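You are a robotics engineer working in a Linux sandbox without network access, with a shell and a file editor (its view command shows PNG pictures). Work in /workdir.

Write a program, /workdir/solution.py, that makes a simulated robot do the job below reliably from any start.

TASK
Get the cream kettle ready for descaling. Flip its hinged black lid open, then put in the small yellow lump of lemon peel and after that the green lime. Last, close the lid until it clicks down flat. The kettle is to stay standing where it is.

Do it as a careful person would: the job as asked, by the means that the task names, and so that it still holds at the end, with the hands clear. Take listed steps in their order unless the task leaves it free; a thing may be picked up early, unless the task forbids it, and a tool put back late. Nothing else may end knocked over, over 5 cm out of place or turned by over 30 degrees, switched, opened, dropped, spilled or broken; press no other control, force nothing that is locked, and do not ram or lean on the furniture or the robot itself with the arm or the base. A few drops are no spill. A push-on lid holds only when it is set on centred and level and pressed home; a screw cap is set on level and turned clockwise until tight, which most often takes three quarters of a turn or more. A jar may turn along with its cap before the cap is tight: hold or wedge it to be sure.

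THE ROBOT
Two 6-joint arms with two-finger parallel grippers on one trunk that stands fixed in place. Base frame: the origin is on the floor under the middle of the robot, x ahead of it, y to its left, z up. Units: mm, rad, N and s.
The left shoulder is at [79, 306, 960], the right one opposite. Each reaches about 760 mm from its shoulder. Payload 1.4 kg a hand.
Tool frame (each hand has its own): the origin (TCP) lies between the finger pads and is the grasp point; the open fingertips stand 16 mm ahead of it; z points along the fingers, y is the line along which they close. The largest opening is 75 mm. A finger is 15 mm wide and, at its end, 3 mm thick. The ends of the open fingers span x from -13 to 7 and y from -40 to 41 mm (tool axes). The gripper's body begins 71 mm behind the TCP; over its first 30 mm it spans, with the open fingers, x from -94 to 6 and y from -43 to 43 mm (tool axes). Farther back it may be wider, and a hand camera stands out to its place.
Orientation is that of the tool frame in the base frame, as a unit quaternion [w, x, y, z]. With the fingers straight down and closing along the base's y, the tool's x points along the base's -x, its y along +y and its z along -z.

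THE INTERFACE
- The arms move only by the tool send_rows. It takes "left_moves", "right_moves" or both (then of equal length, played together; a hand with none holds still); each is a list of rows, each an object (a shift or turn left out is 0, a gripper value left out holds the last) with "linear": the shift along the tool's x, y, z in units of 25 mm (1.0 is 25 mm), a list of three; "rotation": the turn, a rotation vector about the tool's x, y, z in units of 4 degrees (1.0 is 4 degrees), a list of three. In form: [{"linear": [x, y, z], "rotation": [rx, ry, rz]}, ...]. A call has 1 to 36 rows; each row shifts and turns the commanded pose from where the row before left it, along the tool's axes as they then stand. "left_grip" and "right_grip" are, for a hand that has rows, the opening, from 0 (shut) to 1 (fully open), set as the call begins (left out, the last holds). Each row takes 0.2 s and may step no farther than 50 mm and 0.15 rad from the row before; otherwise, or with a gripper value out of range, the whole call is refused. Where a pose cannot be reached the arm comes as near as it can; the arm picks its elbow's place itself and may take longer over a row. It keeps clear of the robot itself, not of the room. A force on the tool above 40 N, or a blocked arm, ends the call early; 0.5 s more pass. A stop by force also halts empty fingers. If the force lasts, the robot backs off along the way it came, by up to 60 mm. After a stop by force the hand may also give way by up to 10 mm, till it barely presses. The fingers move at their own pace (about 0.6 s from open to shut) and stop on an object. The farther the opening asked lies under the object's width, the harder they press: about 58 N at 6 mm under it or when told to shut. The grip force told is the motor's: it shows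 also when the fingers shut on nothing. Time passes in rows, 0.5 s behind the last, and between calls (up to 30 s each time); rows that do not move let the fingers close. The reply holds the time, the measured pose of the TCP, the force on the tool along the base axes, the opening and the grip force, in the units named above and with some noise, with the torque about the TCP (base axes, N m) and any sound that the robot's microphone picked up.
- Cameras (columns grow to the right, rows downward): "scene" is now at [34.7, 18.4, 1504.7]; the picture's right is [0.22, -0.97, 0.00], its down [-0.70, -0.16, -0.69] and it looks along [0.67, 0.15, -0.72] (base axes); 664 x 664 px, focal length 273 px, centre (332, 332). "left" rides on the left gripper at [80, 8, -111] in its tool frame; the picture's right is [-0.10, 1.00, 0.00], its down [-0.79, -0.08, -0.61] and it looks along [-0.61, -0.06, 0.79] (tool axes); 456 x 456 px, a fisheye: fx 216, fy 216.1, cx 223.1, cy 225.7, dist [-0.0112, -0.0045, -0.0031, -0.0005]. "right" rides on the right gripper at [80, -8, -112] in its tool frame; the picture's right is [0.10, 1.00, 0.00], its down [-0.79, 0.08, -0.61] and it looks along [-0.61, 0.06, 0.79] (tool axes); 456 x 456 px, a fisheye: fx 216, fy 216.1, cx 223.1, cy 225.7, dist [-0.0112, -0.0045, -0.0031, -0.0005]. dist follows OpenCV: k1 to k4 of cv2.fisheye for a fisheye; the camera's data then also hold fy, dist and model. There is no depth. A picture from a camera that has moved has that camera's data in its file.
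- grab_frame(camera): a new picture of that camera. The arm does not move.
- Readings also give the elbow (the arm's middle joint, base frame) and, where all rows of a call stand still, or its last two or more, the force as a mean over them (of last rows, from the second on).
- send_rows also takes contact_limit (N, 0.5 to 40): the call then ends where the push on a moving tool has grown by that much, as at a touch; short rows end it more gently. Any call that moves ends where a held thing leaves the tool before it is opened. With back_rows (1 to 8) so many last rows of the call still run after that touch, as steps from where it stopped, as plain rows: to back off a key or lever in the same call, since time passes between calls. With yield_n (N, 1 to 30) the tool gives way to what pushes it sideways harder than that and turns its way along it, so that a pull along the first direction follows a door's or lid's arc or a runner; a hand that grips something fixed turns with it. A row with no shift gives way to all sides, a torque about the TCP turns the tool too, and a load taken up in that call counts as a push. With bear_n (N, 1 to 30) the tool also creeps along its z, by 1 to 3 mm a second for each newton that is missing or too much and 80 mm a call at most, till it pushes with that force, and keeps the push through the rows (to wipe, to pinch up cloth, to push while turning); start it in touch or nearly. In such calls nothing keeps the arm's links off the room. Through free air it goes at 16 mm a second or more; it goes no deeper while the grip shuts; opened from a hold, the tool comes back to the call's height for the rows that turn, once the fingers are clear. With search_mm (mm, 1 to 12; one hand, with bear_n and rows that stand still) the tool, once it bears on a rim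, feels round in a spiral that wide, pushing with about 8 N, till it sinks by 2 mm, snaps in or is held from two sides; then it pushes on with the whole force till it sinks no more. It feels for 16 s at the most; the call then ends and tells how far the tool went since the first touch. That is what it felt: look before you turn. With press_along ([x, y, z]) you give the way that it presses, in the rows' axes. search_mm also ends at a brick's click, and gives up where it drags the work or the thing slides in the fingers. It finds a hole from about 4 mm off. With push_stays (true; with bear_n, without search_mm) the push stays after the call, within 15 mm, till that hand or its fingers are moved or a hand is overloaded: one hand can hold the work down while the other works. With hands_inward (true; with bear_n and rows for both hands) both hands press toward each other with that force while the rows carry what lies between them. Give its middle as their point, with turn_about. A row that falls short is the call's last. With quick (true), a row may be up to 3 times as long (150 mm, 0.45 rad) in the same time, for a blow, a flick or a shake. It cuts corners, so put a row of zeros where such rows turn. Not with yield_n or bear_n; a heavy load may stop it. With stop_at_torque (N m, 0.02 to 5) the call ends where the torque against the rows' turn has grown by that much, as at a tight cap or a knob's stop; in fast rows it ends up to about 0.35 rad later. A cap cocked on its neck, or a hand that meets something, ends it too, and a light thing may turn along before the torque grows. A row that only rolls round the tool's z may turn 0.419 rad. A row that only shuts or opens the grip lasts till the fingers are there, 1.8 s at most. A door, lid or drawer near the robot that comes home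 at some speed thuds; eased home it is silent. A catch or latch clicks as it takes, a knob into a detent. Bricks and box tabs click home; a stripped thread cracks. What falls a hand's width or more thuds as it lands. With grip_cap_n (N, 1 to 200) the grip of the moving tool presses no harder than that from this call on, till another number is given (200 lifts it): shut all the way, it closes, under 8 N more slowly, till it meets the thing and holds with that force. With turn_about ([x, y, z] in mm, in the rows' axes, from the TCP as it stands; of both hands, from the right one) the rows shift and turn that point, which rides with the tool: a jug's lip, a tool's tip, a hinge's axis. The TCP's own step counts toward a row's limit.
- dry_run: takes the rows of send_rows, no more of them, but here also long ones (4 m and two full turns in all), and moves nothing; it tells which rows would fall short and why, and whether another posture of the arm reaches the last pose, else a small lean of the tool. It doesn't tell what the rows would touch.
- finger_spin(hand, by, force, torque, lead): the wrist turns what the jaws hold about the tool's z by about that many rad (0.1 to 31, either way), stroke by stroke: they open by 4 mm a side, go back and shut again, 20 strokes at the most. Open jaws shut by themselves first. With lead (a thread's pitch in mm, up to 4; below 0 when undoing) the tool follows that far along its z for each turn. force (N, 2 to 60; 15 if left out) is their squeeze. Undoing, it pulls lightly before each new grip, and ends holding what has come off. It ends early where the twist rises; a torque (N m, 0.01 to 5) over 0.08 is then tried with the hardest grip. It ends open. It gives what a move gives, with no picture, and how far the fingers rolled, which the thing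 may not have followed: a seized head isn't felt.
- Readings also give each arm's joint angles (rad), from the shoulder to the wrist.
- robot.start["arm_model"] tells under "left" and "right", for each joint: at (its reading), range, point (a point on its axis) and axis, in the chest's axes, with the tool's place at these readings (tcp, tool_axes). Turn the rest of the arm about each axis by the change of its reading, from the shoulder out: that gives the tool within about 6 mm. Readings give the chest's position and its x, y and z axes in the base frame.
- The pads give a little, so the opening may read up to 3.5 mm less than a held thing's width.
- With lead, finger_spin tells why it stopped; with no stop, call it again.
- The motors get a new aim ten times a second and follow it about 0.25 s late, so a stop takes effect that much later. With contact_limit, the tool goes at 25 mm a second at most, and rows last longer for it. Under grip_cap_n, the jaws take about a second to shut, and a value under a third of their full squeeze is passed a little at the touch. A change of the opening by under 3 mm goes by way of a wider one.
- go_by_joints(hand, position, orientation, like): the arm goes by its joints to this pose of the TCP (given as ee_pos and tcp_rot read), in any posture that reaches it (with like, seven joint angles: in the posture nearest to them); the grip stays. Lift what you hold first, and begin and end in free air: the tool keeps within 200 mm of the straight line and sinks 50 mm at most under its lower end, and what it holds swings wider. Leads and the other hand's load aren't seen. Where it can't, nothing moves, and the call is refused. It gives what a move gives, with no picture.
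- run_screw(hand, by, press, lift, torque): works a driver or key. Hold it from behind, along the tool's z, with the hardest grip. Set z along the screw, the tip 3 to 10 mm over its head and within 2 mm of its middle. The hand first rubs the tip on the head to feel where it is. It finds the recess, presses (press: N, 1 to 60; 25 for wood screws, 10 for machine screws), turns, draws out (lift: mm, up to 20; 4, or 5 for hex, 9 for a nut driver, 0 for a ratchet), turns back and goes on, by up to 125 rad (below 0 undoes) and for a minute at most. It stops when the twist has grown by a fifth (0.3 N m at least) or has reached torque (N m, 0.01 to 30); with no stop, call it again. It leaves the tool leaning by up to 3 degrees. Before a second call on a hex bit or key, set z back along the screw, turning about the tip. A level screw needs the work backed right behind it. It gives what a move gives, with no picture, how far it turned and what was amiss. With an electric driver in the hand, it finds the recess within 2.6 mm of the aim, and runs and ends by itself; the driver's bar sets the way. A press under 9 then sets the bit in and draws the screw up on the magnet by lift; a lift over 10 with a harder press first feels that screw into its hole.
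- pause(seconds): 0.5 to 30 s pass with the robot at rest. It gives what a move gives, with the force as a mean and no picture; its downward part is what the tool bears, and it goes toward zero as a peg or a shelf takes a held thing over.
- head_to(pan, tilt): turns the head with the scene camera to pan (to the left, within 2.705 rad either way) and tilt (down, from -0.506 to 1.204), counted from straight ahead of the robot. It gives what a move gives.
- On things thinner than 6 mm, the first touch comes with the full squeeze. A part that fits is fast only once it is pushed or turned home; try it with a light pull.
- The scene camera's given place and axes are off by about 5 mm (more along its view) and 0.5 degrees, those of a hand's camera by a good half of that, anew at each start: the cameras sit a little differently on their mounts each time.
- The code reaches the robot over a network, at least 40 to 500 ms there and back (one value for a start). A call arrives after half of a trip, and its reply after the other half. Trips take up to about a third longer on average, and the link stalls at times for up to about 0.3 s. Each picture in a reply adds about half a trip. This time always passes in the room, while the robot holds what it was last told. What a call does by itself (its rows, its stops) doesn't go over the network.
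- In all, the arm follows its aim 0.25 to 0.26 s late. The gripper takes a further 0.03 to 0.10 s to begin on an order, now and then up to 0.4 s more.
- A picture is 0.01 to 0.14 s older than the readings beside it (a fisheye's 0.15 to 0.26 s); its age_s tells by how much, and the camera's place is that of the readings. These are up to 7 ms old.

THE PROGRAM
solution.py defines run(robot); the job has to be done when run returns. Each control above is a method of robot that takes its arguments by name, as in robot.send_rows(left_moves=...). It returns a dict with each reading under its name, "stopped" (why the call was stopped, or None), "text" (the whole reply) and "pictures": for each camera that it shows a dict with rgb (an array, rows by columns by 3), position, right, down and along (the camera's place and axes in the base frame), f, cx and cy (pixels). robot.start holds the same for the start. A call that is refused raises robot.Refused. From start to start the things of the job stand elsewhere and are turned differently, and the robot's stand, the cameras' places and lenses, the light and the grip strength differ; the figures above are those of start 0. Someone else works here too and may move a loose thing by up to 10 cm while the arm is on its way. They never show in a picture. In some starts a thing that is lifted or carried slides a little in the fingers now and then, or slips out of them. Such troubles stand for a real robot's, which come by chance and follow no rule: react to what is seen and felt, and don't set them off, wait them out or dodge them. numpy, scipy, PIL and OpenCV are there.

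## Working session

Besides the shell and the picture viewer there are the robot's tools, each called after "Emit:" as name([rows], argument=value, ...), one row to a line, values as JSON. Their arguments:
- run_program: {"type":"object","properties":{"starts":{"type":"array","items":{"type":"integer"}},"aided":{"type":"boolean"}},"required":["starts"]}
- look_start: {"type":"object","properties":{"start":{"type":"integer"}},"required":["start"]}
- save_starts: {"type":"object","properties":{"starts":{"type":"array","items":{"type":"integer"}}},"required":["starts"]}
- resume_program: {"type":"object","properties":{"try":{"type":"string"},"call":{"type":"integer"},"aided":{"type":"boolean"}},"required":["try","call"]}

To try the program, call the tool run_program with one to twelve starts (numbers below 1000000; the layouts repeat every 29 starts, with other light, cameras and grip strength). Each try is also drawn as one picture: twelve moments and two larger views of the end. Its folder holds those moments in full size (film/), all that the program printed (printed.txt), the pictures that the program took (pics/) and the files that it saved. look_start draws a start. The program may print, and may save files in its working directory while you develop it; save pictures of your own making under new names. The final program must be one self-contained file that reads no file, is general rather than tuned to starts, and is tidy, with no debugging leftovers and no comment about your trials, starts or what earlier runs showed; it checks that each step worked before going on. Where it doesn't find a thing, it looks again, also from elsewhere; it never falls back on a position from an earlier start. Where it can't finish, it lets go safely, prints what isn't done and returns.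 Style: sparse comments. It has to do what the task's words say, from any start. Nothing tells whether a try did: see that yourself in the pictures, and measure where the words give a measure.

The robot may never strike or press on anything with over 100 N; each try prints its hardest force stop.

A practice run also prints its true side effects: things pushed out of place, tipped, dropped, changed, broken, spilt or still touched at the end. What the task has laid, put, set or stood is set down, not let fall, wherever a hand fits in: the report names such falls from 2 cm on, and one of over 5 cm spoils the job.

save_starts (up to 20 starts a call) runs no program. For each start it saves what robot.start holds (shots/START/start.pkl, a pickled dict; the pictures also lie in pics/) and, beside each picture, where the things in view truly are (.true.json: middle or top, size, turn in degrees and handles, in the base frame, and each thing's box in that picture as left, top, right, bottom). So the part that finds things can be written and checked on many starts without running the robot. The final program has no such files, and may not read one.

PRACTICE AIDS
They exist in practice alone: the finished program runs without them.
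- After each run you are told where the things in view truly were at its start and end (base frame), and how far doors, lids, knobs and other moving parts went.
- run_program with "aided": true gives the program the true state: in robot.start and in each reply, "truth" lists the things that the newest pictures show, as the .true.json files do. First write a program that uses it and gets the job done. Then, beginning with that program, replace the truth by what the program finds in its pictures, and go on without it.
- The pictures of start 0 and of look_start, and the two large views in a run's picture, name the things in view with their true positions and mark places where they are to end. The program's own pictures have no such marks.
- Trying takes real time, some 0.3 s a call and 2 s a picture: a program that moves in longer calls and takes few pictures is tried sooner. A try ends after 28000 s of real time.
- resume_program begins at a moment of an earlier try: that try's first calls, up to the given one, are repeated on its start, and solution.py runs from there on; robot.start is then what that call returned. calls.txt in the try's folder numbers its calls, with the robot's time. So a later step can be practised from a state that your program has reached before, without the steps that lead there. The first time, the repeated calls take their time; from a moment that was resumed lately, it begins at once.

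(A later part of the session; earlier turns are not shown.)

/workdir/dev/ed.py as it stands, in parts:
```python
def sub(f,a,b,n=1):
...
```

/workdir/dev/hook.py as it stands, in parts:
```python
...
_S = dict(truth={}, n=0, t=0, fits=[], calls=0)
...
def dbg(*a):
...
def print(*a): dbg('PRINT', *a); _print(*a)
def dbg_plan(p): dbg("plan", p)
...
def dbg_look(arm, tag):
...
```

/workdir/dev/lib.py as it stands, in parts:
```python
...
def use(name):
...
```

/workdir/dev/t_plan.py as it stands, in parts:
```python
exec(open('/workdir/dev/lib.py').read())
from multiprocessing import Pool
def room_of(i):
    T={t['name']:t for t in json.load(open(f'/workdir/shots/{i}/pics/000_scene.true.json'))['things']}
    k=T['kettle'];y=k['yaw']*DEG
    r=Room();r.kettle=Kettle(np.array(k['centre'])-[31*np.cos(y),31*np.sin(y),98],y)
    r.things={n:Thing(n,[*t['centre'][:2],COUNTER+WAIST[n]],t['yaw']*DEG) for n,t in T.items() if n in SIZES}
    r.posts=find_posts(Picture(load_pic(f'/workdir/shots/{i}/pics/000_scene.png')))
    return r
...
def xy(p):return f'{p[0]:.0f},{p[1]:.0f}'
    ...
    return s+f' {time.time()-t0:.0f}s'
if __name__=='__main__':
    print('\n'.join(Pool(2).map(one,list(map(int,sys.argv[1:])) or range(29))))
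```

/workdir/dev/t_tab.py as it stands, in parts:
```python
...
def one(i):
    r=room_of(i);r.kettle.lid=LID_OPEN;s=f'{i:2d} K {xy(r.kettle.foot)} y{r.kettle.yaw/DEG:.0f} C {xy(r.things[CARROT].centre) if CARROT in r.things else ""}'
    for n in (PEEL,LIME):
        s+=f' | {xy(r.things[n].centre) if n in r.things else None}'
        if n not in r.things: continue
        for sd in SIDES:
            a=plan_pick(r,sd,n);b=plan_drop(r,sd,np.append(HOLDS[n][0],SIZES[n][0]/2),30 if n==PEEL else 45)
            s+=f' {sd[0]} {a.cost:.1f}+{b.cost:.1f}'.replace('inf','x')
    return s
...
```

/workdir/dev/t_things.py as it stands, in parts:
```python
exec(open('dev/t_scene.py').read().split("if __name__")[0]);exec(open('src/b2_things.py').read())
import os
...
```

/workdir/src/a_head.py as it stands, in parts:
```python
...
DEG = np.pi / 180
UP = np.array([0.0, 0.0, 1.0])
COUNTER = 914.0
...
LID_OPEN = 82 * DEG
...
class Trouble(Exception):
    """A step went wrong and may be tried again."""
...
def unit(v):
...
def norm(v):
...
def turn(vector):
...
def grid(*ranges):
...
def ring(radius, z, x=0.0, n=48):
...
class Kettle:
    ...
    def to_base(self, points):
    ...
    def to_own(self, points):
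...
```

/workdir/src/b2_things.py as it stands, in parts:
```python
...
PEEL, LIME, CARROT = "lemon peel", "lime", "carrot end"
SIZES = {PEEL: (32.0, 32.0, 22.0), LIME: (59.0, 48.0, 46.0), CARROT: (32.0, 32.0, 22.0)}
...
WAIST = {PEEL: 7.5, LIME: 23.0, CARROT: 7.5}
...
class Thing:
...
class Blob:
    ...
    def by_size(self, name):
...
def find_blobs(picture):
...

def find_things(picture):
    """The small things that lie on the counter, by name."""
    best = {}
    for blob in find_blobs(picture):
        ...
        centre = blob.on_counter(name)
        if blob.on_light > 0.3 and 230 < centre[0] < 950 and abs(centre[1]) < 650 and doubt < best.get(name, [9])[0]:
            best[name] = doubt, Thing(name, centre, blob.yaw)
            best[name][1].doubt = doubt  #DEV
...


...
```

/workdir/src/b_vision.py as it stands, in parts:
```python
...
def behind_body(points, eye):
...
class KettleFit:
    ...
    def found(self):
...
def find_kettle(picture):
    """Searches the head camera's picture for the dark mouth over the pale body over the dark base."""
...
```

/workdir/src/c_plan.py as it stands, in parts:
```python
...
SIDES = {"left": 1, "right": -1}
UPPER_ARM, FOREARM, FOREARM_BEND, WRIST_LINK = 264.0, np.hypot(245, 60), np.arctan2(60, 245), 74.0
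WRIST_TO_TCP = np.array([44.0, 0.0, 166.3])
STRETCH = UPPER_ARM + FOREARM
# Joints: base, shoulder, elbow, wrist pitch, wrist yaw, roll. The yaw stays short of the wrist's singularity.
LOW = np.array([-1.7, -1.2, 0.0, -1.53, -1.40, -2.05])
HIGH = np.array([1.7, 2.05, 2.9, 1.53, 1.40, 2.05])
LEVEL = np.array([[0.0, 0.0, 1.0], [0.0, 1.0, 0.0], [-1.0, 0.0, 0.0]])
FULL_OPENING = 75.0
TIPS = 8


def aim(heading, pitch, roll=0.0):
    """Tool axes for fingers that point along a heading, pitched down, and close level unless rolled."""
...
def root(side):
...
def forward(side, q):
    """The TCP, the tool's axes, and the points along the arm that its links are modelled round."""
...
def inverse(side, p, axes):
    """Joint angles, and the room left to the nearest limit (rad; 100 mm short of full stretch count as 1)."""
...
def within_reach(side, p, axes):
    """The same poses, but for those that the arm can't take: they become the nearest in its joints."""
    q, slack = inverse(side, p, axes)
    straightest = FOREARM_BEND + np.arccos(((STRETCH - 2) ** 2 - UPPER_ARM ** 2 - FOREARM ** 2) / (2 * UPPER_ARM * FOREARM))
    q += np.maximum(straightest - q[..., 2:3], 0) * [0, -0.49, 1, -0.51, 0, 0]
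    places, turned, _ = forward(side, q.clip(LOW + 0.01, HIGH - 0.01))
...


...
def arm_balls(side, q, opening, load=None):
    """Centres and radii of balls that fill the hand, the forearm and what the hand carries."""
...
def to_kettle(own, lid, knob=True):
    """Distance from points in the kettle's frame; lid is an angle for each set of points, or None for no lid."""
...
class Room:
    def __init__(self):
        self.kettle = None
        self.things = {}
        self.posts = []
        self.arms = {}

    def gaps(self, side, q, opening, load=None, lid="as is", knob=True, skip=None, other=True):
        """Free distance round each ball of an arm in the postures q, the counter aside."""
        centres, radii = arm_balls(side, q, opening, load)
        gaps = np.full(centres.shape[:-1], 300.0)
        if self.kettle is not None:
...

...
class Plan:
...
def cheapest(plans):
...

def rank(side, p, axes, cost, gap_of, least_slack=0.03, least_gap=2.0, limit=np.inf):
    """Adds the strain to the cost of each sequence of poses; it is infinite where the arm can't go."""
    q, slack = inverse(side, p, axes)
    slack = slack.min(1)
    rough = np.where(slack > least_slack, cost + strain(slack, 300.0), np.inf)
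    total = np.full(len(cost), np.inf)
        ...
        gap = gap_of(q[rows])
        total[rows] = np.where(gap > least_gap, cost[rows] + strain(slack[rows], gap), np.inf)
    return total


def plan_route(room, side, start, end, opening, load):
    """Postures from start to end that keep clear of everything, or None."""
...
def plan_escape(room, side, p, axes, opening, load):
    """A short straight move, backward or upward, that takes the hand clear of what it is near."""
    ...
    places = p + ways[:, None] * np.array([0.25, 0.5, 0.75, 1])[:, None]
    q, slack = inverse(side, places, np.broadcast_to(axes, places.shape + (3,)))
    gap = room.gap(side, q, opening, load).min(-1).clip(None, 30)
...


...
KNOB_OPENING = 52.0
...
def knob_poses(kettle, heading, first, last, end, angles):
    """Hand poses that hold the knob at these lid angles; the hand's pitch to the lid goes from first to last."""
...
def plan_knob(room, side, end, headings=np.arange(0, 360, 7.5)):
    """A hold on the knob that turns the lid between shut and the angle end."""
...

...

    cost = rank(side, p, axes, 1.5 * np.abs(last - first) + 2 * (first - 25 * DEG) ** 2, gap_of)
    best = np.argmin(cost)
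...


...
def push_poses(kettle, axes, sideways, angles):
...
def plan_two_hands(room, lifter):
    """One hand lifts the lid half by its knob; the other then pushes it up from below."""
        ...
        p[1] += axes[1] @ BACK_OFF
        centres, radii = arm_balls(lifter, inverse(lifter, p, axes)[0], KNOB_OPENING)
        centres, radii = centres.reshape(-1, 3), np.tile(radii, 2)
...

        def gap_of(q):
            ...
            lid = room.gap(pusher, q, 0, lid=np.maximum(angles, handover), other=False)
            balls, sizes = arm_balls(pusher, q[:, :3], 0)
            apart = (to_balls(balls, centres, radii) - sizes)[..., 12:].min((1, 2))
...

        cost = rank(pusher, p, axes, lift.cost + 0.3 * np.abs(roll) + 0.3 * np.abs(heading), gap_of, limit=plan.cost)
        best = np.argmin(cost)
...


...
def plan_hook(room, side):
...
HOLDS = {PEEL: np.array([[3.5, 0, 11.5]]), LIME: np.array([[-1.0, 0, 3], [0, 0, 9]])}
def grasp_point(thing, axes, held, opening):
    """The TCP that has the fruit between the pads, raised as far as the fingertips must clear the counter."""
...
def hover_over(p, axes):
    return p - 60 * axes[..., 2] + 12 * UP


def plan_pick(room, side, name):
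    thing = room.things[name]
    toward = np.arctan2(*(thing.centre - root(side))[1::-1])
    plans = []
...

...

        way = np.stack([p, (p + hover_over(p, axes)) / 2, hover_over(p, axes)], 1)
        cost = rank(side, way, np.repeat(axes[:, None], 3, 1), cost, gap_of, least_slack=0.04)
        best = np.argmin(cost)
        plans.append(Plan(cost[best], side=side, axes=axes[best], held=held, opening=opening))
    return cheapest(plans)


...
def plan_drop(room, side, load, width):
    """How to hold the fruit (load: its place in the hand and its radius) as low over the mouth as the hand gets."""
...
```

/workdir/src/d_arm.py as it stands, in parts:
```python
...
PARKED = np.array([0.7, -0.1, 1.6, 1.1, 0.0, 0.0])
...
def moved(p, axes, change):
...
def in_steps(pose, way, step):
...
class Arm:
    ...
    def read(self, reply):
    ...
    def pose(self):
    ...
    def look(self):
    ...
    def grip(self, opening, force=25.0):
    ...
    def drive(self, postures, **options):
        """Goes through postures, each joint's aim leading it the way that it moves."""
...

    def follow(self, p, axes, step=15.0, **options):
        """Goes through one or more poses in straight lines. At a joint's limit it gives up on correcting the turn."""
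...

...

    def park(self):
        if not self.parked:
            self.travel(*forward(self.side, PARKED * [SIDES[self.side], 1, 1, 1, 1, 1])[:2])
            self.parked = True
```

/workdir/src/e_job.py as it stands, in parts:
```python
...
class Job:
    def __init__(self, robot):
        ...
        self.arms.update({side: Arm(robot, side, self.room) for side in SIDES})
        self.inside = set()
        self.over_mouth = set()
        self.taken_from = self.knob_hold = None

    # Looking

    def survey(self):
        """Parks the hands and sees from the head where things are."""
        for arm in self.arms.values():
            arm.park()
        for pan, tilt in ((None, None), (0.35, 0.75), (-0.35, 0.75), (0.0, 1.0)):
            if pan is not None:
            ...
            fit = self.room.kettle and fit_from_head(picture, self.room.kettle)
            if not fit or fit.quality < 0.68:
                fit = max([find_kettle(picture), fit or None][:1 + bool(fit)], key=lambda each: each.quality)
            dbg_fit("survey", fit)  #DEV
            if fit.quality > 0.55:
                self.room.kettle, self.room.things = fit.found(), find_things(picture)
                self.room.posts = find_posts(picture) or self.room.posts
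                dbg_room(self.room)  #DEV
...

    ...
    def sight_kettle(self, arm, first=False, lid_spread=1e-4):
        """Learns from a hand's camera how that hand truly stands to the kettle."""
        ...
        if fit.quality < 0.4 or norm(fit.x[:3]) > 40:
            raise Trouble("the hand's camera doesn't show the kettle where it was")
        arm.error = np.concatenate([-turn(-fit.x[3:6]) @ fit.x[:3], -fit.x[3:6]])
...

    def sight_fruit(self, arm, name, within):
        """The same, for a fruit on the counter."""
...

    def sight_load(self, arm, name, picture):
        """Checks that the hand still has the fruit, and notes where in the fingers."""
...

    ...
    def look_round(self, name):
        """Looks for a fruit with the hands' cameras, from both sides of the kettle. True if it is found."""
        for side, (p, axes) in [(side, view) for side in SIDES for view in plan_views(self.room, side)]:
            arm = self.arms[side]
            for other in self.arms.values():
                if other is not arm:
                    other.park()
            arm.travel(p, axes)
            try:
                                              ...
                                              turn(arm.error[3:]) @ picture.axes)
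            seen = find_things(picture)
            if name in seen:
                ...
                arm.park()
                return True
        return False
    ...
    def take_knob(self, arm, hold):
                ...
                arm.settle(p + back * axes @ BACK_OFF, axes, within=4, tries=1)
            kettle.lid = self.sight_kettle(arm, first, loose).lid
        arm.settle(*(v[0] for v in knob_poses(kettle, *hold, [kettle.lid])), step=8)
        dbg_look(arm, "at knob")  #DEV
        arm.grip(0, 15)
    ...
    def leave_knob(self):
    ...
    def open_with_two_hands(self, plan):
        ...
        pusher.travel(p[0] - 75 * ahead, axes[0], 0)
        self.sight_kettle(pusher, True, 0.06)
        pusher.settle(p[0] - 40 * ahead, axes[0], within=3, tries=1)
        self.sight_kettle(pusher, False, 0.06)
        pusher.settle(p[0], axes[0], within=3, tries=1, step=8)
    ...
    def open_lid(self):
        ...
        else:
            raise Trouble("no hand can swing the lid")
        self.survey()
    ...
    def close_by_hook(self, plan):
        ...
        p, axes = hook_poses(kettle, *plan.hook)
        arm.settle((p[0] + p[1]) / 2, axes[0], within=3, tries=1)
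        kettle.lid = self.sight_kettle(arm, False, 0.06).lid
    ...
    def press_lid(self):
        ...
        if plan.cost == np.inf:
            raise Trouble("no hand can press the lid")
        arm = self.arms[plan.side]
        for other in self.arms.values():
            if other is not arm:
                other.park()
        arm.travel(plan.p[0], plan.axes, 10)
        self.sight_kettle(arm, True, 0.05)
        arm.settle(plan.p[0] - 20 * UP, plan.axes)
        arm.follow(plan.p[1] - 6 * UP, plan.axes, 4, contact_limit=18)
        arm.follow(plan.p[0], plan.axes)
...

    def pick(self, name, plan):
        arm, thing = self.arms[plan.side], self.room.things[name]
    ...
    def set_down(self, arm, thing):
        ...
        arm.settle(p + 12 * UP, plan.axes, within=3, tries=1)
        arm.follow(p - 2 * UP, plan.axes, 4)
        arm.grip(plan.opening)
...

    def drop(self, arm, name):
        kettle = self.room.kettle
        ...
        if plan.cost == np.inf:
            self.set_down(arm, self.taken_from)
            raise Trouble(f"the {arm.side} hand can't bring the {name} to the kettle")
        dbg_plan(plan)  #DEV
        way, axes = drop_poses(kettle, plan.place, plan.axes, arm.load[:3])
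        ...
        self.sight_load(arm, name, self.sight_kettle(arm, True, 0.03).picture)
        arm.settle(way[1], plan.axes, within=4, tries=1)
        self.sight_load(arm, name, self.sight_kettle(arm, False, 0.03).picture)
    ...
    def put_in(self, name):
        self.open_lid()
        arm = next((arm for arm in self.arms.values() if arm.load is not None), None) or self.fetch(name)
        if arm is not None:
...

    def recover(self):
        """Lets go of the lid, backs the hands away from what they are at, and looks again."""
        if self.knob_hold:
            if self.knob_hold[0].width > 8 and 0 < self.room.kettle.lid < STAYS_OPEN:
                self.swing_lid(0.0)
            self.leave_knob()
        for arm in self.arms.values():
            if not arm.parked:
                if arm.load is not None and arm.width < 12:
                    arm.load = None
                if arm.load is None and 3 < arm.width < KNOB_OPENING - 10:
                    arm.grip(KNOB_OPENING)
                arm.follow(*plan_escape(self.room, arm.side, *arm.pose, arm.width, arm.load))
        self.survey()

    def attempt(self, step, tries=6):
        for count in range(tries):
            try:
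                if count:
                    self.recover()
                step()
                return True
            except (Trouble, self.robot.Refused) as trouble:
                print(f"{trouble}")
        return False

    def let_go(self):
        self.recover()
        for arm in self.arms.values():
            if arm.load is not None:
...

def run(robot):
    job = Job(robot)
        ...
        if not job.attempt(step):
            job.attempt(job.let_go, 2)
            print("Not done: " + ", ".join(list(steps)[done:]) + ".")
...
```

```bash
cd /workdir; cp -r src src_v2; cat dev/ed.py; cat > dev/e7.py <<'E'
exec(open('/workdir/dev/ed.py').read())
C='src/c_plan.py'
sub(C,'''STRETCH = UPPER_ARM + FOREARM
# Joints: base, shoulder, elbow, wrist pitch, wrist yaw, roll. The yaw stays short of the wrist's singularity.
LOW = np.array([-1.7, -1.2, 0.0, -1.53, -1.40, -2.05])
HIGH = np.array([1.7, 2.05, 2.9, 1.53, 1.40, 2.05])
''','''# Joints: base, shoulder, elbow, wrist pitch, wrist yaw, roll. The elbow and the yaw stay short of their singularities.
LOW = np.array([-1.7, -1.2, 0.0, -1.53, -1.40, -2.05])
HIGH = np.array([1.7, 2.05, 2.9, 1.53, 1.40, 2.05])
STRAIGHTEST = 0.6
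STRETCH = np.sqrt(UPPER_ARM ** 2 + FOREARM ** 2 + 2 * UPPER_ARM * FOREARM * np.cos(STRAIGHTEST - FOREARM_BEND))
''')
sub(C,'''    straightest = FOREARM_BEND + np.arccos(((STRETCH - 2) ** 2 - UPPER_ARM ** 2 - FOREARM ** 2) / (2 * UPPER_ARM * FOREARM))
    q += np.maximum(straightest - q[..., 2:3], 0)''','''    q += np.maximum(STRAIGHTEST - q[..., 2:3], 0)''')
sub(C,'''    def gaps(self, side, q, opening, load=None, lid="as is", knob=True, skip=None, other=True):
        """Free distance round each ball of an arm in the postures q, the counter aside."""
        centres, radii = arm_balls(side, q, opening, load)
''','''    def postures(self, side, p, axes):
        """The joint angles that truly bring the hand there, as far as its error is known, and their slack."""
        return inverse(side, p - self.arms[side].error[:3], axes)

    def balls(self, side, q, opening, load=None):
        centres, radii = arm_balls(side, q, opening, load)
        return centres + self.arms[side].error[:3], radii

    def gaps(self, side, q, opening, load=None, lid="as is", knob=True, skip=None, other=True):
        """Free distance round each ball of an arm in the postures q, and its height over the counter."""
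        centres, radii = self.balls(side, q, opening, load)
''')
sub(C,'''def rank(side, p, axes, cost, gap_of, least_slack=0.03, least_gap=2.0, limit=np.inf):
    """Adds the strain to the cost of each sequence of poses; it is infinite where the arm can't go."""
    q, slack = inverse(side, p, axes)
    slack = slack.min(1)
    rough = np.where(slack > least_slack,''','''def rank(room, side, p, axes, cost, gap_of, limit=np.inf):
    """Adds the strain to the cost of each sequence of poses; it is infinite where the arm can't go."""
    q, slack = room.postures(side, p, axes)
    slack = slack.min(1)
    rough = np.where(slack > 0.02,''')
sub(C,'np.where(gap > least_gap,','np.where(gap > 2,')
s=open(C).read().replace('= rank(side,','= rank(room, side,').replace('= rank(pusher,','= rank(room, pusher,').replace(', least_slack=0.04','');open(C,'w').write(s)
sub(C,'q, slack = inverse(side, places, np.broadcast_to','q, slack = room.postures(side, places, np.broadcast_to')
sub(C,'arm_balls(lifter, inverse(lifter, p, axes)[0], KNOB_OPENING)','room.balls(lifter, room.postures(lifter, p, axes)[0], KNOB_OPENING)')
sub(C,'balls, sizes = arm_balls(pusher,','balls, sizes = room.balls(pusher,')
sub(C,'''    return p - 60 * axes[..., 2] + 12 * UP
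''','''    return p - 60 * axes[..., 2] + 22 * UP
''')
sub(C,'''        plans.append(Plan(cost[best], side=side, axes=axes[best], held=held, opening=opening))
    return cheapest(plans)
''','''        plans.append(Plan(cost[best], side=side, p=p[best], axes=axes[best], hover=way[best, 2], opening=opening))
    return cheapest(plans)


def plan_drag(room, side, name):
    """The open hand lies on its side, and the back of its lower finger draws a fruit nearer."""
    thing = room.things[name]
    toward = np.arctan2(*(thing.centre - root(side))[1::-1])
    heading, pitch, roll, overlap = grid(toward + np.arange(-30, 31, 6) * DEG, np.arange(8, 41, 3) * DEG,
                                         [-np.pi / 2, np.pi / 2], [6, 10, 14, 18, 22, 26])
    axes = aim(heading, pitch, roll)
    down, ahead = axes[:, :, 1] * -np.sign(axes[:, 2, 1:2]), axes[:, :, 2]
    radius = thing.size[1] / 2
    middle = thing.centre * [1, 1, 0] + (COUNTER + thing.size[2] - radius) * UP
    touch = middle - radius * unit(down + FINGER_TAPER * ahead)
    p = touch - down * (FULL_OPENING / 2 + 3 + FINGER_TAPER * overlap[:, None]) + ahead * (overlap[:, None] - 16)
    back = -unit(ahead * [1, 1, 0])
    pull = back * 2 * overlap[:, None]
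    way = np.stack([p + 8 * UP, p + pull, p + 25 * back + 45 * UP], 1)

    def gap_of(q):
        free, above = room.gaps(side, q, FULL_OPENING, skip=name, other=False)
        return np.minimum(free.min((1, 2)), above[..., 22:].min((1, 2)) + 2)

    cost = 40 / overlap + 6 * (pitch - 35 * DEG) ** 2 + (heading - toward) ** 2
    cost = rank(room, side, way, np.repeat(axes[:, None], 3, 1), cost, gap_of)
    best = np.argmin(cost)
    return Plan(cost[best], side=side, p=p[best], axes=axes[best], hover=way[best, 2], opening=FULL_OPENING, pull=pull[best])


def plan_relay(room, name):
    """A free place that both hands reach. It lies between things that stand on the counter, and so on the counter too."""
    known = np.array([room.kettle.foot, *room.trodden])[:, :2]
    mixes = np.random.default_rng(0).dirichlet(np.ones(len(known)), 400)
    places = np.column_stack([mixes @ known, np.full(len(mixes), COUNTER + WAIST[name])])
    gaps = [to_kettle(room.kettle.to_own(places), None)]
    gaps += [norm(places - thing.centre) for thing in room.things.values() if thing.name != name]
    farthest = np.max([norm(places - root(side)) for side in SIDES], 0)
    plans = []
    for place in places[np.argsort(farthest + 3 * np.maximum(100 - np.min(gaps, 0), 0))[:40:5]]:
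        spot = Thing(name, place)
        plans.append(Plan(sum(plan_pick(room, side, spot).cost for side in SIDES), spot=spot))
    return cheapest(plans)
''')
sub(C,'''def plan_pick(room, side, name):
    thing = room.things[name]
    toward''','''def plan_pick(room, side, thing):
    name = thing.name
    toward''')
sub(C,'''def plan_drag(room, side, name):
    """The open hand lies on its side, and the back of its lower finger draws a fruit nearer."""
    thing = room.things[name]
''','''def plan_drag(room, side, thing):
    """The open hand lies on its side, and the back of its lower finger draws a fruit nearer."""
''')
sub(C,'room.gaps(side, q, FULL_OPENING, skip=name, other=False)','room.gaps(side, q, FULL_OPENING, skip=thing.name, other=False)')
sub(C,'''FULL_OPENING = 75.0
TIPS = 8
''','''FULL_OPENING = 75.0
FINGER_TAPER = 0.176
''')
sub(C,'''        self.posts = []
''','''        self.posts = []
        self.trodden = []
''')
B='src/b2_things.py'
sub(B,'''def find_things(picture):
    """The small things that lie on the counter, by name."""''','''def find_things(picture, kettle):
    """The small things that lie on the counter, by name. What shows through the kettle's mouth is not among them."""''')
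sub(B,'''        if blob.on_light > 0.3 and 230''','''        if behind_body(kettle.to_own([centre]), kettle.to_own(blob.eye))[0]:
            continue
        if blob.on_light > 0.3 and 230''')
D='src/d_arm.py'
s=open(D).read()
i=s.index('    def follow(');j=s.index('    def park(')
s=s[:i]+'''    def corrected(self, p, axes):
        """The readings that go with true poses. At a joint's limit it gives up on correcting the turn."""
        p = np.reshape(p, (-1, 3))
        axes = np.broadcast_to(axes, (len(p), 3, 3))
        for share in (1, 0.7, 0.35, 0):
            places, turned = moved(p, axes, -self.error * [1, 1, 1, share, share, share])
            if inverse(self.side, places, turned)[1].min() > 0.01:
                break
        return places, turned

    def reaches(self, p, axes):
        return inverse(self.side, *self.corrected(p, axes))[1].min() > -0.015

    def follow(self, p, axes, step=15.0, **options):
        """Goes through one or more poses in straight lines."""
        places, turned = map(np.array, zip(*in_steps(self.reading, zip(*self.corrected(p, axes)), step)))
        self.drive(inverse(self.side, *within_reach(self.side, places, turned))[0], **options)

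    def settle(self, p, axes, within=1.5, tries=3, step=15.0):
        self.follow(p, axes, step)
        for count in range(tries + 1):
            miss = norm(p - self.pose[0])
            dbg("settle", p - self.pose[0])  #DEV
            if miss > (12 if count else 22):
                raise Trouble(f"the {self.side} hand doesn't get to its place")
            if miss < within or count == tries:
                return
            self.lag = np.clip(self.lag + self.goal - self.joints, -0.03, 0.03)
            self.follow(p, axes, step)

    def travel(self, p, axes, opening=None):
        """Goes a long way, round whatever is in the room."""
        options = {} if opening is None else {f"{self.side}_grip": opening / FULL_OPENING}
        end = inverse(self.side, *within_reach(self.side, *self.corrected(p, axes)))[0][0]
        corners = plan_route(self.room, self.side, self.joints, end, max(self.width, opening or 0), self.load)
        if corners is None:
            raise Trouble(f"there is no clear way for the {self.side} arm")
        q = np.concatenate([np.linspace(a, b, 60, endpoint=False) for a, b in zip(corners, corners[1:])] + [[end]])
        places, turned, _ = forward(self.side, q)
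        swings = Rotation.from_matrix(np.swapaxes(turned[:-1], 1, 2) @ turned[1:]).magnitude()
        rows = np.concatenate([[0], np.cumsum(np.maximum(norm(np.diff(places, axis=0)) / 36, swings / 0.12))])
        share = np.linspace(0, 1, int(1.3 * rows[-1]) + 3)[1:, None]
        eased = (share - 0.3 * np.sin(2 * np.pi * share) / (2 * np.pi)) * rows[-1]
        self.lag = np.zeros(6)
        self.drive(np.hstack([np.interp(eased, rows, joint) for joint in q.T]), **options)
        if norm(self.pose[0] - p) > 45:
            raise Trouble(f"the {self.side} hand didn't get there")

'''+s[j:]
open(D,'w').write(s)
E
python3 dev/e7.py
python3 - <<'E'
s=open('/workdir/dev/t_plan.py').read()
s=s.replace("    r.posts=find_posts","    r.arms={sd:Plan(side=sd,parked=True,error=np.zeros(6)) for sd in SIDES};r.trodden=[t.centre for t in r.things.values()]\n    r.posts=find_posts")
open('/workdir/dev/t_plan.py','w').write(s)
E
cat > dev/t_err.py <<'E'
exec(open('/workdir/dev/lib.py').read());use('t_plan')
def one(i):
    r=room_of(i);s=f'{i:2d} K {xy(r.kettle.foot)} y{r.kettle.yaw/DEG:.0f}'
    for e in ([0,0,0],[-18,0,-16],[15,0,15]):
        for a in r.arms.values(): a.error[:3]=e
        r.kettle.lid=0.
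        a=cheapest(plan_knob(r,sd,LID_OPEN) for sd in SIDES);s+=f' | k{a.cost:.1f}'
        if a.cost>3: s+=f' two{cheapest(plan_two_hands(r,sd) for sd in SIDES).cost:.1f}'
        r.kettle.lid=LID_OPEN
        if a.cost>3: s+=f' hook{cheapest(plan_hook(r,sd) for sd in SIDES).cost:.1f}'
        for n in (PEEL,LIME):
            if n not in r.things: continue
            P=[plan_pick(r,sd,r.things[n]).cost for sd in SIDES]
            D=[plan_drop(r,sd,np.append(HOLDS[n][0],SIZES[n][0]/2),30 if n==PEEL else 45).cost if p<99 else np.inf for sd,p in zip(SIDES,P)]
            k=np.argmin(np.add(P,D))
            if P[k]+D[k]<99: s+=f' {P[k]:.1f}+{D[k]:.1f}'
            elif min(P)<99: s+=f' RELAY'
            else: s+=f' DRAG{cheapest(plan_drag(r,sd,r.things[n]) for sd in SIDES).cost:.1f}'
    return s.replace('inf','X')
if __name__=='__main__':
    print('\n'.join(Pool(2).map(one,list(map(int,sys.argv[1:])) or range(29),1)))
E
time OMP_NUM_THREADS=1 python3 dev/t_err.py
```

```text
def sub(f,a,b,n=1):
    f='/workdir/'+f;s=open(f).read();assert s.count(a)>=1,(f,a);open(f,'w').write(s.replace(a,b) if n==0 else s.replace(a,b,n))
 0 K 540,138 y90 | k0.0 1.0+1.1 0.1+1.3 | k0.0 2.5+1.1 0.1+1.3 | k0.0 0.5+1.1 0.1+1.3
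 1 K 552,-86 y81 | k0.4 0.2+1.3 0.7+1.3 | k0.7 0.2+1.3 1.0+1.3 | k0.3 0.2+1.3 0.5+1.3
 2 K 540,134 y90 | k0.0 0.8+1.1 0.2+1.3 | k0.1 1.9+1.1 0.2+1.3 | k0.0 0.6+1.1 0.2+1.3
 3 K 414,-58 y-94 | k0.0 0.0+0.9 0.3+3.4 | k0.0 0.0+0.9 0.5+3.5 | k0.1 0.0+0.9 0.2+3.4
 4 K 498,2 y5 | kX two2.4 hook1.1 0.3+0.9 0.1+1.3 | kX two3.3 hook1.1 0.3+0.9 0.2+1.3 | kX two1.9 hook1.1 0.3+0.9 0.0+1.3
 5 K 457,-118 y-4 | kX two2.1 hook1.1 0.1+0.9 0.0+1.3 | kX two2.5 hook1.1 0.2+0.9 0.0+1.3 | kX two1.7 hook1.1 0.1+0.9 0.0+1.3
 6 K 449,51 y57 | k0.1 0.0+1.0 1.2+1.3 | k0.1 0.0+1.0 2.1+1.3 | k0.0 0.0+1.0 0.8+1.3
 7 K 580,-44 y-136 | k0.3 0.7+1.0 0.8+5.2 | k0.6 1.7+1.2 1.5+5.3 | k0.2 0.2+1.0 0.6+4.8
 8 K 623,56 y-150 | k0.3 0.0+1.6 1.1+7.6 | k0.6 0.0+1.6 RELAY | k0.2 0.0+1.5 0.8+6.6
 9 K 447,95 y117 | k0.1 0.0+3.2 0.3+1.3 | k0.1 0.0+3.2 0.3+1.3 | k0.3 0.0+3.2 0.3+1.3
10 K 582,-42 y167 | k0.3 0.1+3.9 6.2+3.8 | k0.6 0.2+4.0 10.2+4.2 | k0.1 0.1+3.5 3.5+3.7
11 K 623,63 y154 | k1.8 0.1+3.6 0.2+2.8 | k2.3 0.1+3.9 0.5+5.2 | k0.6 0.1+3.5 0.1+2.2
12 K 509,-40 y-79 | k0.0 0.1+0.9 0.6+1.7 | k0.1 0.1+0.9 0.6+1.6 | k0.0 0.1+0.9 0.5+1.8
13 K 549,49 y-170 | k0.2 0.4+3.3 0.4+3.8 | k0.3 0.4+3.3 0.6+3.9 | k0.1 0.3+3.2 0.3+3.8
14 K 433,82 y-86 | k0.1 0.1+0.9 0.0+3.7 | k0.1 0.1+0.9 0.0+4.0 | k0.1 0.1+0.9 0.0+3.7
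15 K 622,-76 y-149 | k1.5 0.1+1.5 5.3+6.0 | k1.9 0.2+2.0 9.1+6.3 | k0.7 0.1+1.4 3.1+5.7
16 K 461,-14 y-7 | kX two1.8 hook1.1 0.2+0.9 0.3+1.3 | kX two2.1 hook1.1 0.2+0.9 0.5+1.3 | k4.2 two1.5 hook1.1 0.2+0.9 0.3+1.3
17 K 507,-153 y161 | k0.1 0.0+3.9 0.2+3.9 | k0.1 0.1+4.1 0.2+3.8 | k0.1 0.0+3.6 0.2+3.7
18 K 602,168 y-150 | k0.1 DRAG9.0 DRAG6.5 | k0.3 DRAG11.4 DRAG12.3 | k0.1 DRAG7.7 RELAY
19 K 509,-4 y163 | k0.1 0.0+3.4 0.3+3.3 | k0.1 0.0+3.5 0.4+3.3 | k0.1 0.9+1.8 0.3+3.0
20 K 491,-13 y114 | k0.2 0.0+3.3 0.6+1.3 | k0.4 0.0+3.3 0.8+1.3 | k0.2 0.0+3.3 0.4+1.3
21 K 441,53 y-26 | k0.5 0.3+0.9 0.3+1.3 | k0.6 0.8+0.9 0.7+1.3 | k0.4 0.1+0.9 0.2+1.3
22 K 596,-80 y-2 | kX two5.6 hook1.2 0.1+0.9 2.9+1.3 | kX twoX hook1.7 0.2+1.0 6.1+1.3 | kX two4.2 hook1.1 0.0+0.9 1.6+1.3
23 K 572,78 y-88 | k0.6 1.9+0.9 5.1+2.3 | k1.0 2.3+0.9 9.0+2.6 | k0.3 1.8+0.9 3.0+2.4
24 K 468,-14 y3 | kX two2.1 hook1.1 0.7+0.9 0.2+1.3 | kX two2.7 hook1.1 1.9+0.9 0.3+1.3 | kX two1.8 hook1.1 0.2+0.9 0.2+1.3
25 K 492,-59 y126 | k0.1 7.0+3.4 0.1+1.5 | k0.1 DRAG3.3 0.1+1.5 | k0.0 3.2+3.4 0.1+1.5
26 K 444,84 y-89 | k0.1 0.2+0.9 0.3+3.9 | k0.1 0.7+0.9 0.5+3.9 | k0.1 0.1+0.9 0.2+3.7
27 K 553,12 y55 | k0.1 7.6+1.0 0.0+1.3 | k0.3 DRAG5.2 0.1+1.3 | k0.1 3.8+1.0 0.0+1.3
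28 K 564,-51 y86 | k0.3 0.0+1.4 1.1+1.3 | k0.6 0.1+1.4 2.3+1.3 | k0.2 0.0+1.4 0.6+1.3
real	5m44.879s
user	11m6.391s
sys	0m11.010s
```

```bash
cd /workdir; cat > dev/e8.py <<'E'
exec(open('/workdir/dev/ed.py').read())
C='src/c_plan.py';J='src/e_job.py';D='src/d_arm.py'
sub(C,'''    known = np.array([room.kettle.foot, *room.trodden])[:, :2]
    mixes = np.random.default_rng(0).dirichlet(np.ones(len(known)), 400)
    places = np.column_stack([mixes @ known, np.full(len(mixes), COUNTER + WAIST[name])])
''','''    known = np.array([*room.kettle.to_base(ring(65, 0, n=8)), *room.used_places])[:, :2]
    hull = cv2.convexHull(known.astype(np.float32))
    places = np.stack(grid(range(300, 800, 12), range(-400, 400, 12), [COUNTER + WAIST[name]]), -1)
    places = places[[cv2.pointPolygonTest(hull, (x, y), False) > 0 for x, y, _ in places.tolist()]]
''')
sub(C,'self.trodden = []','self.used_places = []')
sub('dev/t_plan.py','trodden','used_places')
sub(J,'''        self.inside = set()
        self.over_mouth = set()
''','''        self.over_mouth = set()
        self.tries = 0
''')
sub(J,'''            if not fit or fit.quality < 0.68:
                fit = max([find_kettle(picture), fit or None][:1 + bool(fit)], key=lambda each: each.quality)
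''','''            if not fit or fit.quality < 0.68:
                fit = max(filter(None, [find_kettle(picture), fit]), key=lambda each: each.quality)
''')
sub(J,'''                self.room.kettle, self.room.things = fit.found(), find_things(picture)
''','''                self.room.kettle = fit.found()
                self.room.things = find_things(picture, self.room.kettle)
                self.room.used_places += [thing.centre for thing in self.room.things.values()]
''')
sub(J,'''            raise Trouble("the hand's camera doesn't show''','''            arm.error = np.zeros(6)
            raise Trouble("the hand's camera doesn't show''')
s=open('/workdir/'+J).read()
def cut(a,b,new):
    global s
    i=s.index(a);j=s.index(b,i);s=s[:i]+new+s[j:]
cut('    def sight_fruit(','    def sight_load(','''    def sight_fruit(self, arm, thing, within):
        """How far from its expected place a hand's camera sees a fruit on the counter."""
        expected = thing.centre - arm.error[:3]
        blobs = [(blob.doubt(thing.name, blob.eye + blob.ray * norm(expected - blob.eye)), blob) for blob in find_blobs(arm.look())
                 if norm(blob.by_size(thing.name) - expected) < within]
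        doubt, blob = min(blobs, key=lambda each: each[0], default=(np.inf, None))
        dbg("sight fruit", thing.name, doubt, blob and thing.centre - blob.by_size(thing.name), blob and (blob.major / blob.minor, blob.on_light, blob.green_to_red, blob.vividness))  #DEV
        if doubt > 14:
            raise Trouble(f"the {thing.name} is not where it was")
        return blob.by_size(thing.name) - expected

''')
cut('            for other in self.arms.values():\n                if other is not arm:\n                    other.park()\n            arm.travel(p, axes)','            arm.travel(p, axes)','')
s=s.replace('''            arm = self.arms[side]
            arm.travel(p, axes)''','''            arm = self.alone(side)
            arm.travel(p, axes)''').replace('seen = find_things(picture)','seen = find_things(picture, self.room.kettle)').replace('''                arm.park()
                return True''','''                return True''')
s=s.replace('''    # Looking

''','''    def alone(self, side):
        """That arm, with the other one out of its way."""
        for arm in self.arms.values():
            if arm.side != side:
                arm.park()
        return self.arms[side]

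    def check_reach(self, arm, p, axes):
        """Asks for a new plan where the arm's error, known by now, spoils this one. Later tries make do."""
        if self.tries == 0 and not arm.reaches(p, axes):
            raise Trouble(f"the {arm.side} arm falls short")

    def out_of_reach(self, what):
        """The next try plans more hopefully."""
        for arm in self.arms.values():
            arm.error = arm.error * 0.4
        return Trouble(f"no hand can {what}")

    # Looking

''')
s=s.replace('''            kettle.lid = self.sight_kettle(arm, first, loose).lid
''','''            kettle.lid = self.sight_kettle(arm, first, loose).lid
            self.check_reach(arm, *knob_poses(kettle, *hold, np.linspace(0, hold[3], 6)))
''')
s=s.replace('''        self.sight_kettle(pusher, True, 0.06)
''','''        self.sight_kettle(pusher, True, 0.06)
        self.check_reach(pusher, *push_poses(kettle, plan.axes, plan.sideways, [plan.entry, 78 * DEG]))
''')
s=s.replace('''        arm.settle((p[0] + p[1]) / 2''','''        self.check_reach(arm, p, axes)
        arm.settle((p[0] + p[1]) / 2''')
s=s.replace('raise Trouble("no hand can swing the lid")','raise self.out_of_reach("swing the lid")').replace('raise Trouble("no hand can press the lid")','raise self.out_of_reach("press the lid")')
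cut('        arm = self.arms[plan.side]\n        for other in self.arms.values():','        arm.travel(plan.p[0]','        arm = self.alone(plan.side)\n')
s=s.replace('plan.axes, 4, contact_limit=18)','plan.axes, 4)').replace('arm.settle(plan.p[0] - 20 * UP, plan.axes)','arm.settle(plan.p[0] - 20 * UP, plan.axes, within=3, tries=1)')
cut('    def pick(','    def drop(','''    def pick(self, arm, thing, plan):
        p, axes, name = plan.p, plan.axes, thing.name
        arm.settle(p + 0.45 * (plan.hover - p), axes, within=3, tries=1)
        arm.error[:3] -= self.sight_fruit(arm, thing, 25)
        arm.settle(p + 0.15 * (plan.hover - p), axes, tries=2, step=8)
        sink = 5 * UP * (name == PEEL)
        arm.follow(p - sink, axes, 5)
        arm.error[:3] -= self.sight_fruit(arm, thing, 25)
        dbg("at fruit", p - arm.pose[0], axes.T @ (p - arm.pose[0]))  #DEV
        if norm(p - arm.pose[0]) > 4:
            arm.follow(p - sink, axes, 5)
        arm.grip(0, 18)
        if not 0.8 * thing.size[2] < arm.width < thing.size[0] + 5:
            raise Trouble(f"the fingers missed the {name}")
        held = arm.pose[1].T @ (thing.centre - arm.pose[0]) * [1, 0, 1]
        arm.load, self.taken_from = np.append(held, thing.size[0] / 2), self.room.things.pop(name)
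        arm.follow(np.array([p + 15 * UP, plan.hover]), axes, 10)
        self.sight_load(arm, name, arm.look())

    def drag(self, arm, thing, plan):
        arm.settle(plan.p + 0.5 * (plan.hover - plan.p), plan.axes, within=3, tries=1)
        arm.error[:3] -= self.sight_fruit(arm, thing, 25)
        arm.settle(plan.p + 9 * UP, plan.axes, within=2, tries=2, step=8)
        dbg_look(arm, "over")  #DEV
        pressed = plan.p - 6 * UP
        arm.follow(np.array([pressed, pressed + plan.pull, pressed + plan.pull + 45 * UP]), plan.axes, 4)
        thing.centre = thing.centre + 0.6 * plan.pull
        thing.centre = thing.centre + self.sight_fruit(arm, thing, 60) * [1, 1, 0]
        dbg("dragged", plan.pull, thing.centre, _S["truth"][thing.name]["centre"])  #DEV

    def set_down(self, arm, spot):
        """Lays the fruit that the arm holds on the counter."""
        plan = plan_pick(self.room, arm.side, spot)
        if plan.cost == np.inf:
            raise self.out_of_reach(f"lay the {spot.name} down")
        p = grasp_point(spot, plan.axes, arm.load[:3], plan.opening)
        arm.travel(plan.hover, plan.axes)
        arm.follow(p - 4 * UP, plan.axes, 6, rests=2)
        dbg_look(arm, "set down")  #DEV
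        arm.grip(plan.opening)
        arm.load = None
        arm.follow(np.array([p + 8 * UP, plan.hover]), plan.axes, 10)

    def fetch(self, name):
        """Returns an arm that holds the fruit and can bring it to the kettle, or None if the fruit is nowhere."""
        load = np.append(HOLDS[name][0], SIZES[name][0] / 2)
        drops = {side: plan_drop(self.room, side, load, SIZES[name][1]).cost for side in SIDES}
        if min(drops.values()) == np.inf:
            raise self.out_of_reach(f"bring the {name} over the kettle")
        for _ in range(12):
            if name not in self.room.things and not self.look_round(name):
                return None
            thing = self.room.things[name]
            picks = [plan_pick(self.room, side, thing) for side in SIDES]
            plan = min(picks, key=lambda pick: pick.cost + min(drops[pick.side], 100))
            near_enough = plan.cost < np.inf
            if not near_enough:
                plan = cheapest(plan_drag(self.room, side, thing) for side in SIDES)
            dbg("fetch", name, [p.cost for p in picks], drops)  #DEV
            dbg_plan(plan)  #DEV
            if plan.cost == np.inf:
                break
            arm = self.alone(plan.side)
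            arm.travel(plan.hover, plan.axes, plan.opening)
            arm.error[:3] -= self.sight_fruit(arm, thing, 50 if self.tries else 28)
            if not arm.reaches(plan.p + 5 * UP, plan.axes):
                continue
            if not near_enough:
                self.drag(arm, thing, plan)
            elif drops[arm.side] < np.inf:
                self.pick(arm, thing, plan)
                return arm
            else:
                relay = plan_relay(self.room, name)
                dbg("relay", relay.cost, relay.cost < 99 and relay.spot.centre)  #DEV
                if relay.cost == np.inf:
                    break
                self.pick(arm, thing, plan)
                self.set_down(arm, relay.spot)
                self.survey()
        raise self.out_of_reach(f"get at the {name}")

''')
s=s.replace('''            self.set_down(arm, self.taken_from)
            raise Trouble(f"the {arm.side} hand can't bring the {name} to the kettle")
''','''            raise Trouble(f"the {arm.side} hand can't bring the {name} to the kettle")
''')
s=s.replace('''        arm.settle(way[1], plan.axes''','''        self.check_reach(arm, way[3], plan.axes)
        arm.settle(way[1], plan.axes''')
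s=s.replace('arm = next((arm for arm in self.arms.values() if arm.load is not None), None) or self.fetch(name)','arm = self.fetch(name)')
cut('    def recover(','def run(','''    def recover(self):
        """Lets go of the lid, backs the hands away, lays down what they carry and looks again."""
        if self.knob_hold:
            self.leave_knob()
        for arm in self.arms.values():
            if not arm.parked:
                if arm.load is not None and arm.width < 12:
                    arm.load = None
                if arm.load is None and 3 < arm.width < KNOB_OPENING - 10:
                    arm.grip(KNOB_OPENING)
                arm.follow(*plan_escape(self.room, arm.side, *arm.pose, arm.width, arm.load))
                if arm.load is not None:
                    self.over_mouth.discard(self.taken_from.name)
                    self.set_down(arm, self.taken_from)
        self.survey()

    def attempt(self, step, tries=7):
        for self.tries in range(tries):
            try:
                if self.tries:
                    self.recover()
                step()
                return True
            except (Trouble, self.robot.Refused) as trouble:
                print(f"Trouble: {trouble}")
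        return False


''')
s=s.replace('job.attempt(job.let_go, 2)','job.attempt(job.recover, 2)')
open('/workdir/'+J,'w').write(s)
sub(D,'''            self.travel(*forward(self.side, PARKED * [SIDES[self.side], 1, 1, 1, 1, 1])[:2])''','''            self.travel(*moved(*forward(self.side, PARKED * [SIDES[self.side], 1, 1, 1, 1, 1])[:2], self.error))''')
E
python3 dev/e8.py && ./build.sh 1 1
```

```text
1724 lines
```

Emit:
run_program(starts=[18,27], aided=true)

```text
start 18: the program ran to its end; ended at 360 s after 161 calls; force stops 0; side effects: none; picture: runs/026_start18/film.png
truly, at the start (base frame, mm): kettle lid middle [599.0, 167.0, 1113.0], turned to -0.0 degrees (shut 0.0, open 82.0); lemon peel middle [786.0, 255.0, 925.0], turned 80.0 degrees; kettle middle [575.0, 153.0, 1012.0], turned -150.0 degrees; lime middle [786.0, -132.0, 937.0], turned -48.0 degrees; kettle switch middle [506.0, 225.0, 936.0], turned to -0.0 degrees (shut 0.0, open 14.0); carrot end middle [560.0, -156.0, 925.0], turned 0.0 degrees; top snack drawer middle [685.0, 215.0, 746.0], slid to 0.0 (shut 0.0, open 475.0)
truly, at the end (base frame, mm): kettle lid middle [596.0, 163.0, 1113.0], turned to -0.0 degrees (shut 0.0, open 82.0); kettle middle [571.0, 151.0, 1012.0], turned -154.0 degrees; kettle switch middle [507.0, 227.0, 936.0], turned to 0.0 degrees (shut 0.0, open 14.0)
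truly, parts that move: kettle lid turns from 0 (shut) to 82 (open) degrees: -0 at the start, -0 to 81.9 on the way, -0 at the end; kettle switch turns from 0 (shut) to 14 (open) degrees: -0 at the start, -0 to -0 on the way, 0 at the end; top snack drawer slides from 0 (shut) to 475 (open) mm: 0 at the start, 0 to 0 on the way, 0 at the end; top utensil drawer slides from 0 (shut) to 475 (open) mm: 0 at the start, 0 to 0 on the way, 0 at the end; salad spinner lid turns from 0 (shut) to 100 (open) degrees: -0 at the start, -0 to -0 on the way, -0 at the end; salad spinner crank turns from 0 (shut) to 360 (open) degrees: 0 at the start, 0 to 0 on the way, 0 at the end; spinner basket turns from 0 (shut) to 360 (open) degrees: 0 at the start, 0 to 0 on the way, 0 at the end; middle snack drawer slides from 0 (shut) to 475 (open) mm: 0 at the start, 0 to 0 on the way, 0 at the end
Done: the lemon peel and the lime are in the kettle, and its lid is shut.
cpu 43 calls 161 time 358.9

start 27: the program ran to its end; ended at 211 s after 89 calls; force stops 0; side effects: none; picture: runs/026_start27/film.png
truly, at the start (base frame, mm): kettle lid middle [555.0, 14.0, 1113.0], turned to -0.0 degrees (shut 0.0, open 82.0); lemon peel middle [728.0, 173.0, 925.0], turned 120.0 degrees; kettle middle [571.0, 37.0, 1012.0], turned 55.0 degrees; lime middle [566.0, -240.0, 937.0], turned 174.0 degrees; carrot end middle [412.0, -168.0, 925.0], turned -45.0 degrees; kettle switch middle [664.0, 0.0, 936.0], turned to -0.0 degrees (shut 0.0, open 14.0); salad spinner middle [728.0, -432.0, 991.0], turned 135.0 degrees
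truly, at the end (base frame, mm): kettle lid middle [596.0, 56.0, 1170.0], turned to 81.9 degrees (shut 0.0, open 82.0); kettle middle [581.0, 40.0, 1012.0], turned 47.0 degrees; lime middle [566.0, -240.0, 937.0], turned 174.0 degrees; carrot end middle [412.0, -168.0, 925.0], turned -45.0 degrees; salad spinner crank middle [729.0, -418.0, 1085.0], turned to 0.0 degrees (shut 0.0, open 360.0); salad spinner middle [728.0, -432.0, 991.0], turned 135.0 degrees; salad spinner lid middle [737.0, -423.0, 1065.0], turned to -0.0 degrees (shut 0.0, open 100.0); spinner basket middle [735.0, -424.0, 976.0], turned to 0.0 degrees (shut 0.0, open 360.0)
truly, parts that move: kettle lid turns from 0 (shut) to 82 (open) degrees: -0 at the start, -0 to 82 on the way, 81.9 at the end; kettle switch turns from 0 (shut) to 14 (open) degrees: -0 at the start, -0 to -0 on the way, 0 at the end; spinner basket turns from 0 (shut) to 360 (open) degrees: 0 at the start, 0 to 0 on the way, 0 at the end; salad spinner crank turns from 0 (shut) to 360 (open) degrees: 0 at the start, 0 to 0 on the way, 0 at the end; salad spinner lid turns from 0 (shut) to 100 (open) degrees: -0 at the start, -0 to -0 on the way, -0 at the end; top snack drawer slides from 0 (shut) to 475 (open) mm: 0 at the start, 0 to 0 on the way, 0 at the end
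Trouble: the lemon peel is not where it was
Trouble: the lemon peel is not in the kettle
Trouble: the lemon peel is not in the kettle
Trouble: the lemon peel is not in the kettle
Trouble: no hand can get at the lemon peel
Trouble: no hand can get at the lemon peel
Trouble: the lemon peel is not in the kettle
Not done: put in the lemon peel, put in the lime, close the lid.
cpu 35 calls 89 time 210.9
```

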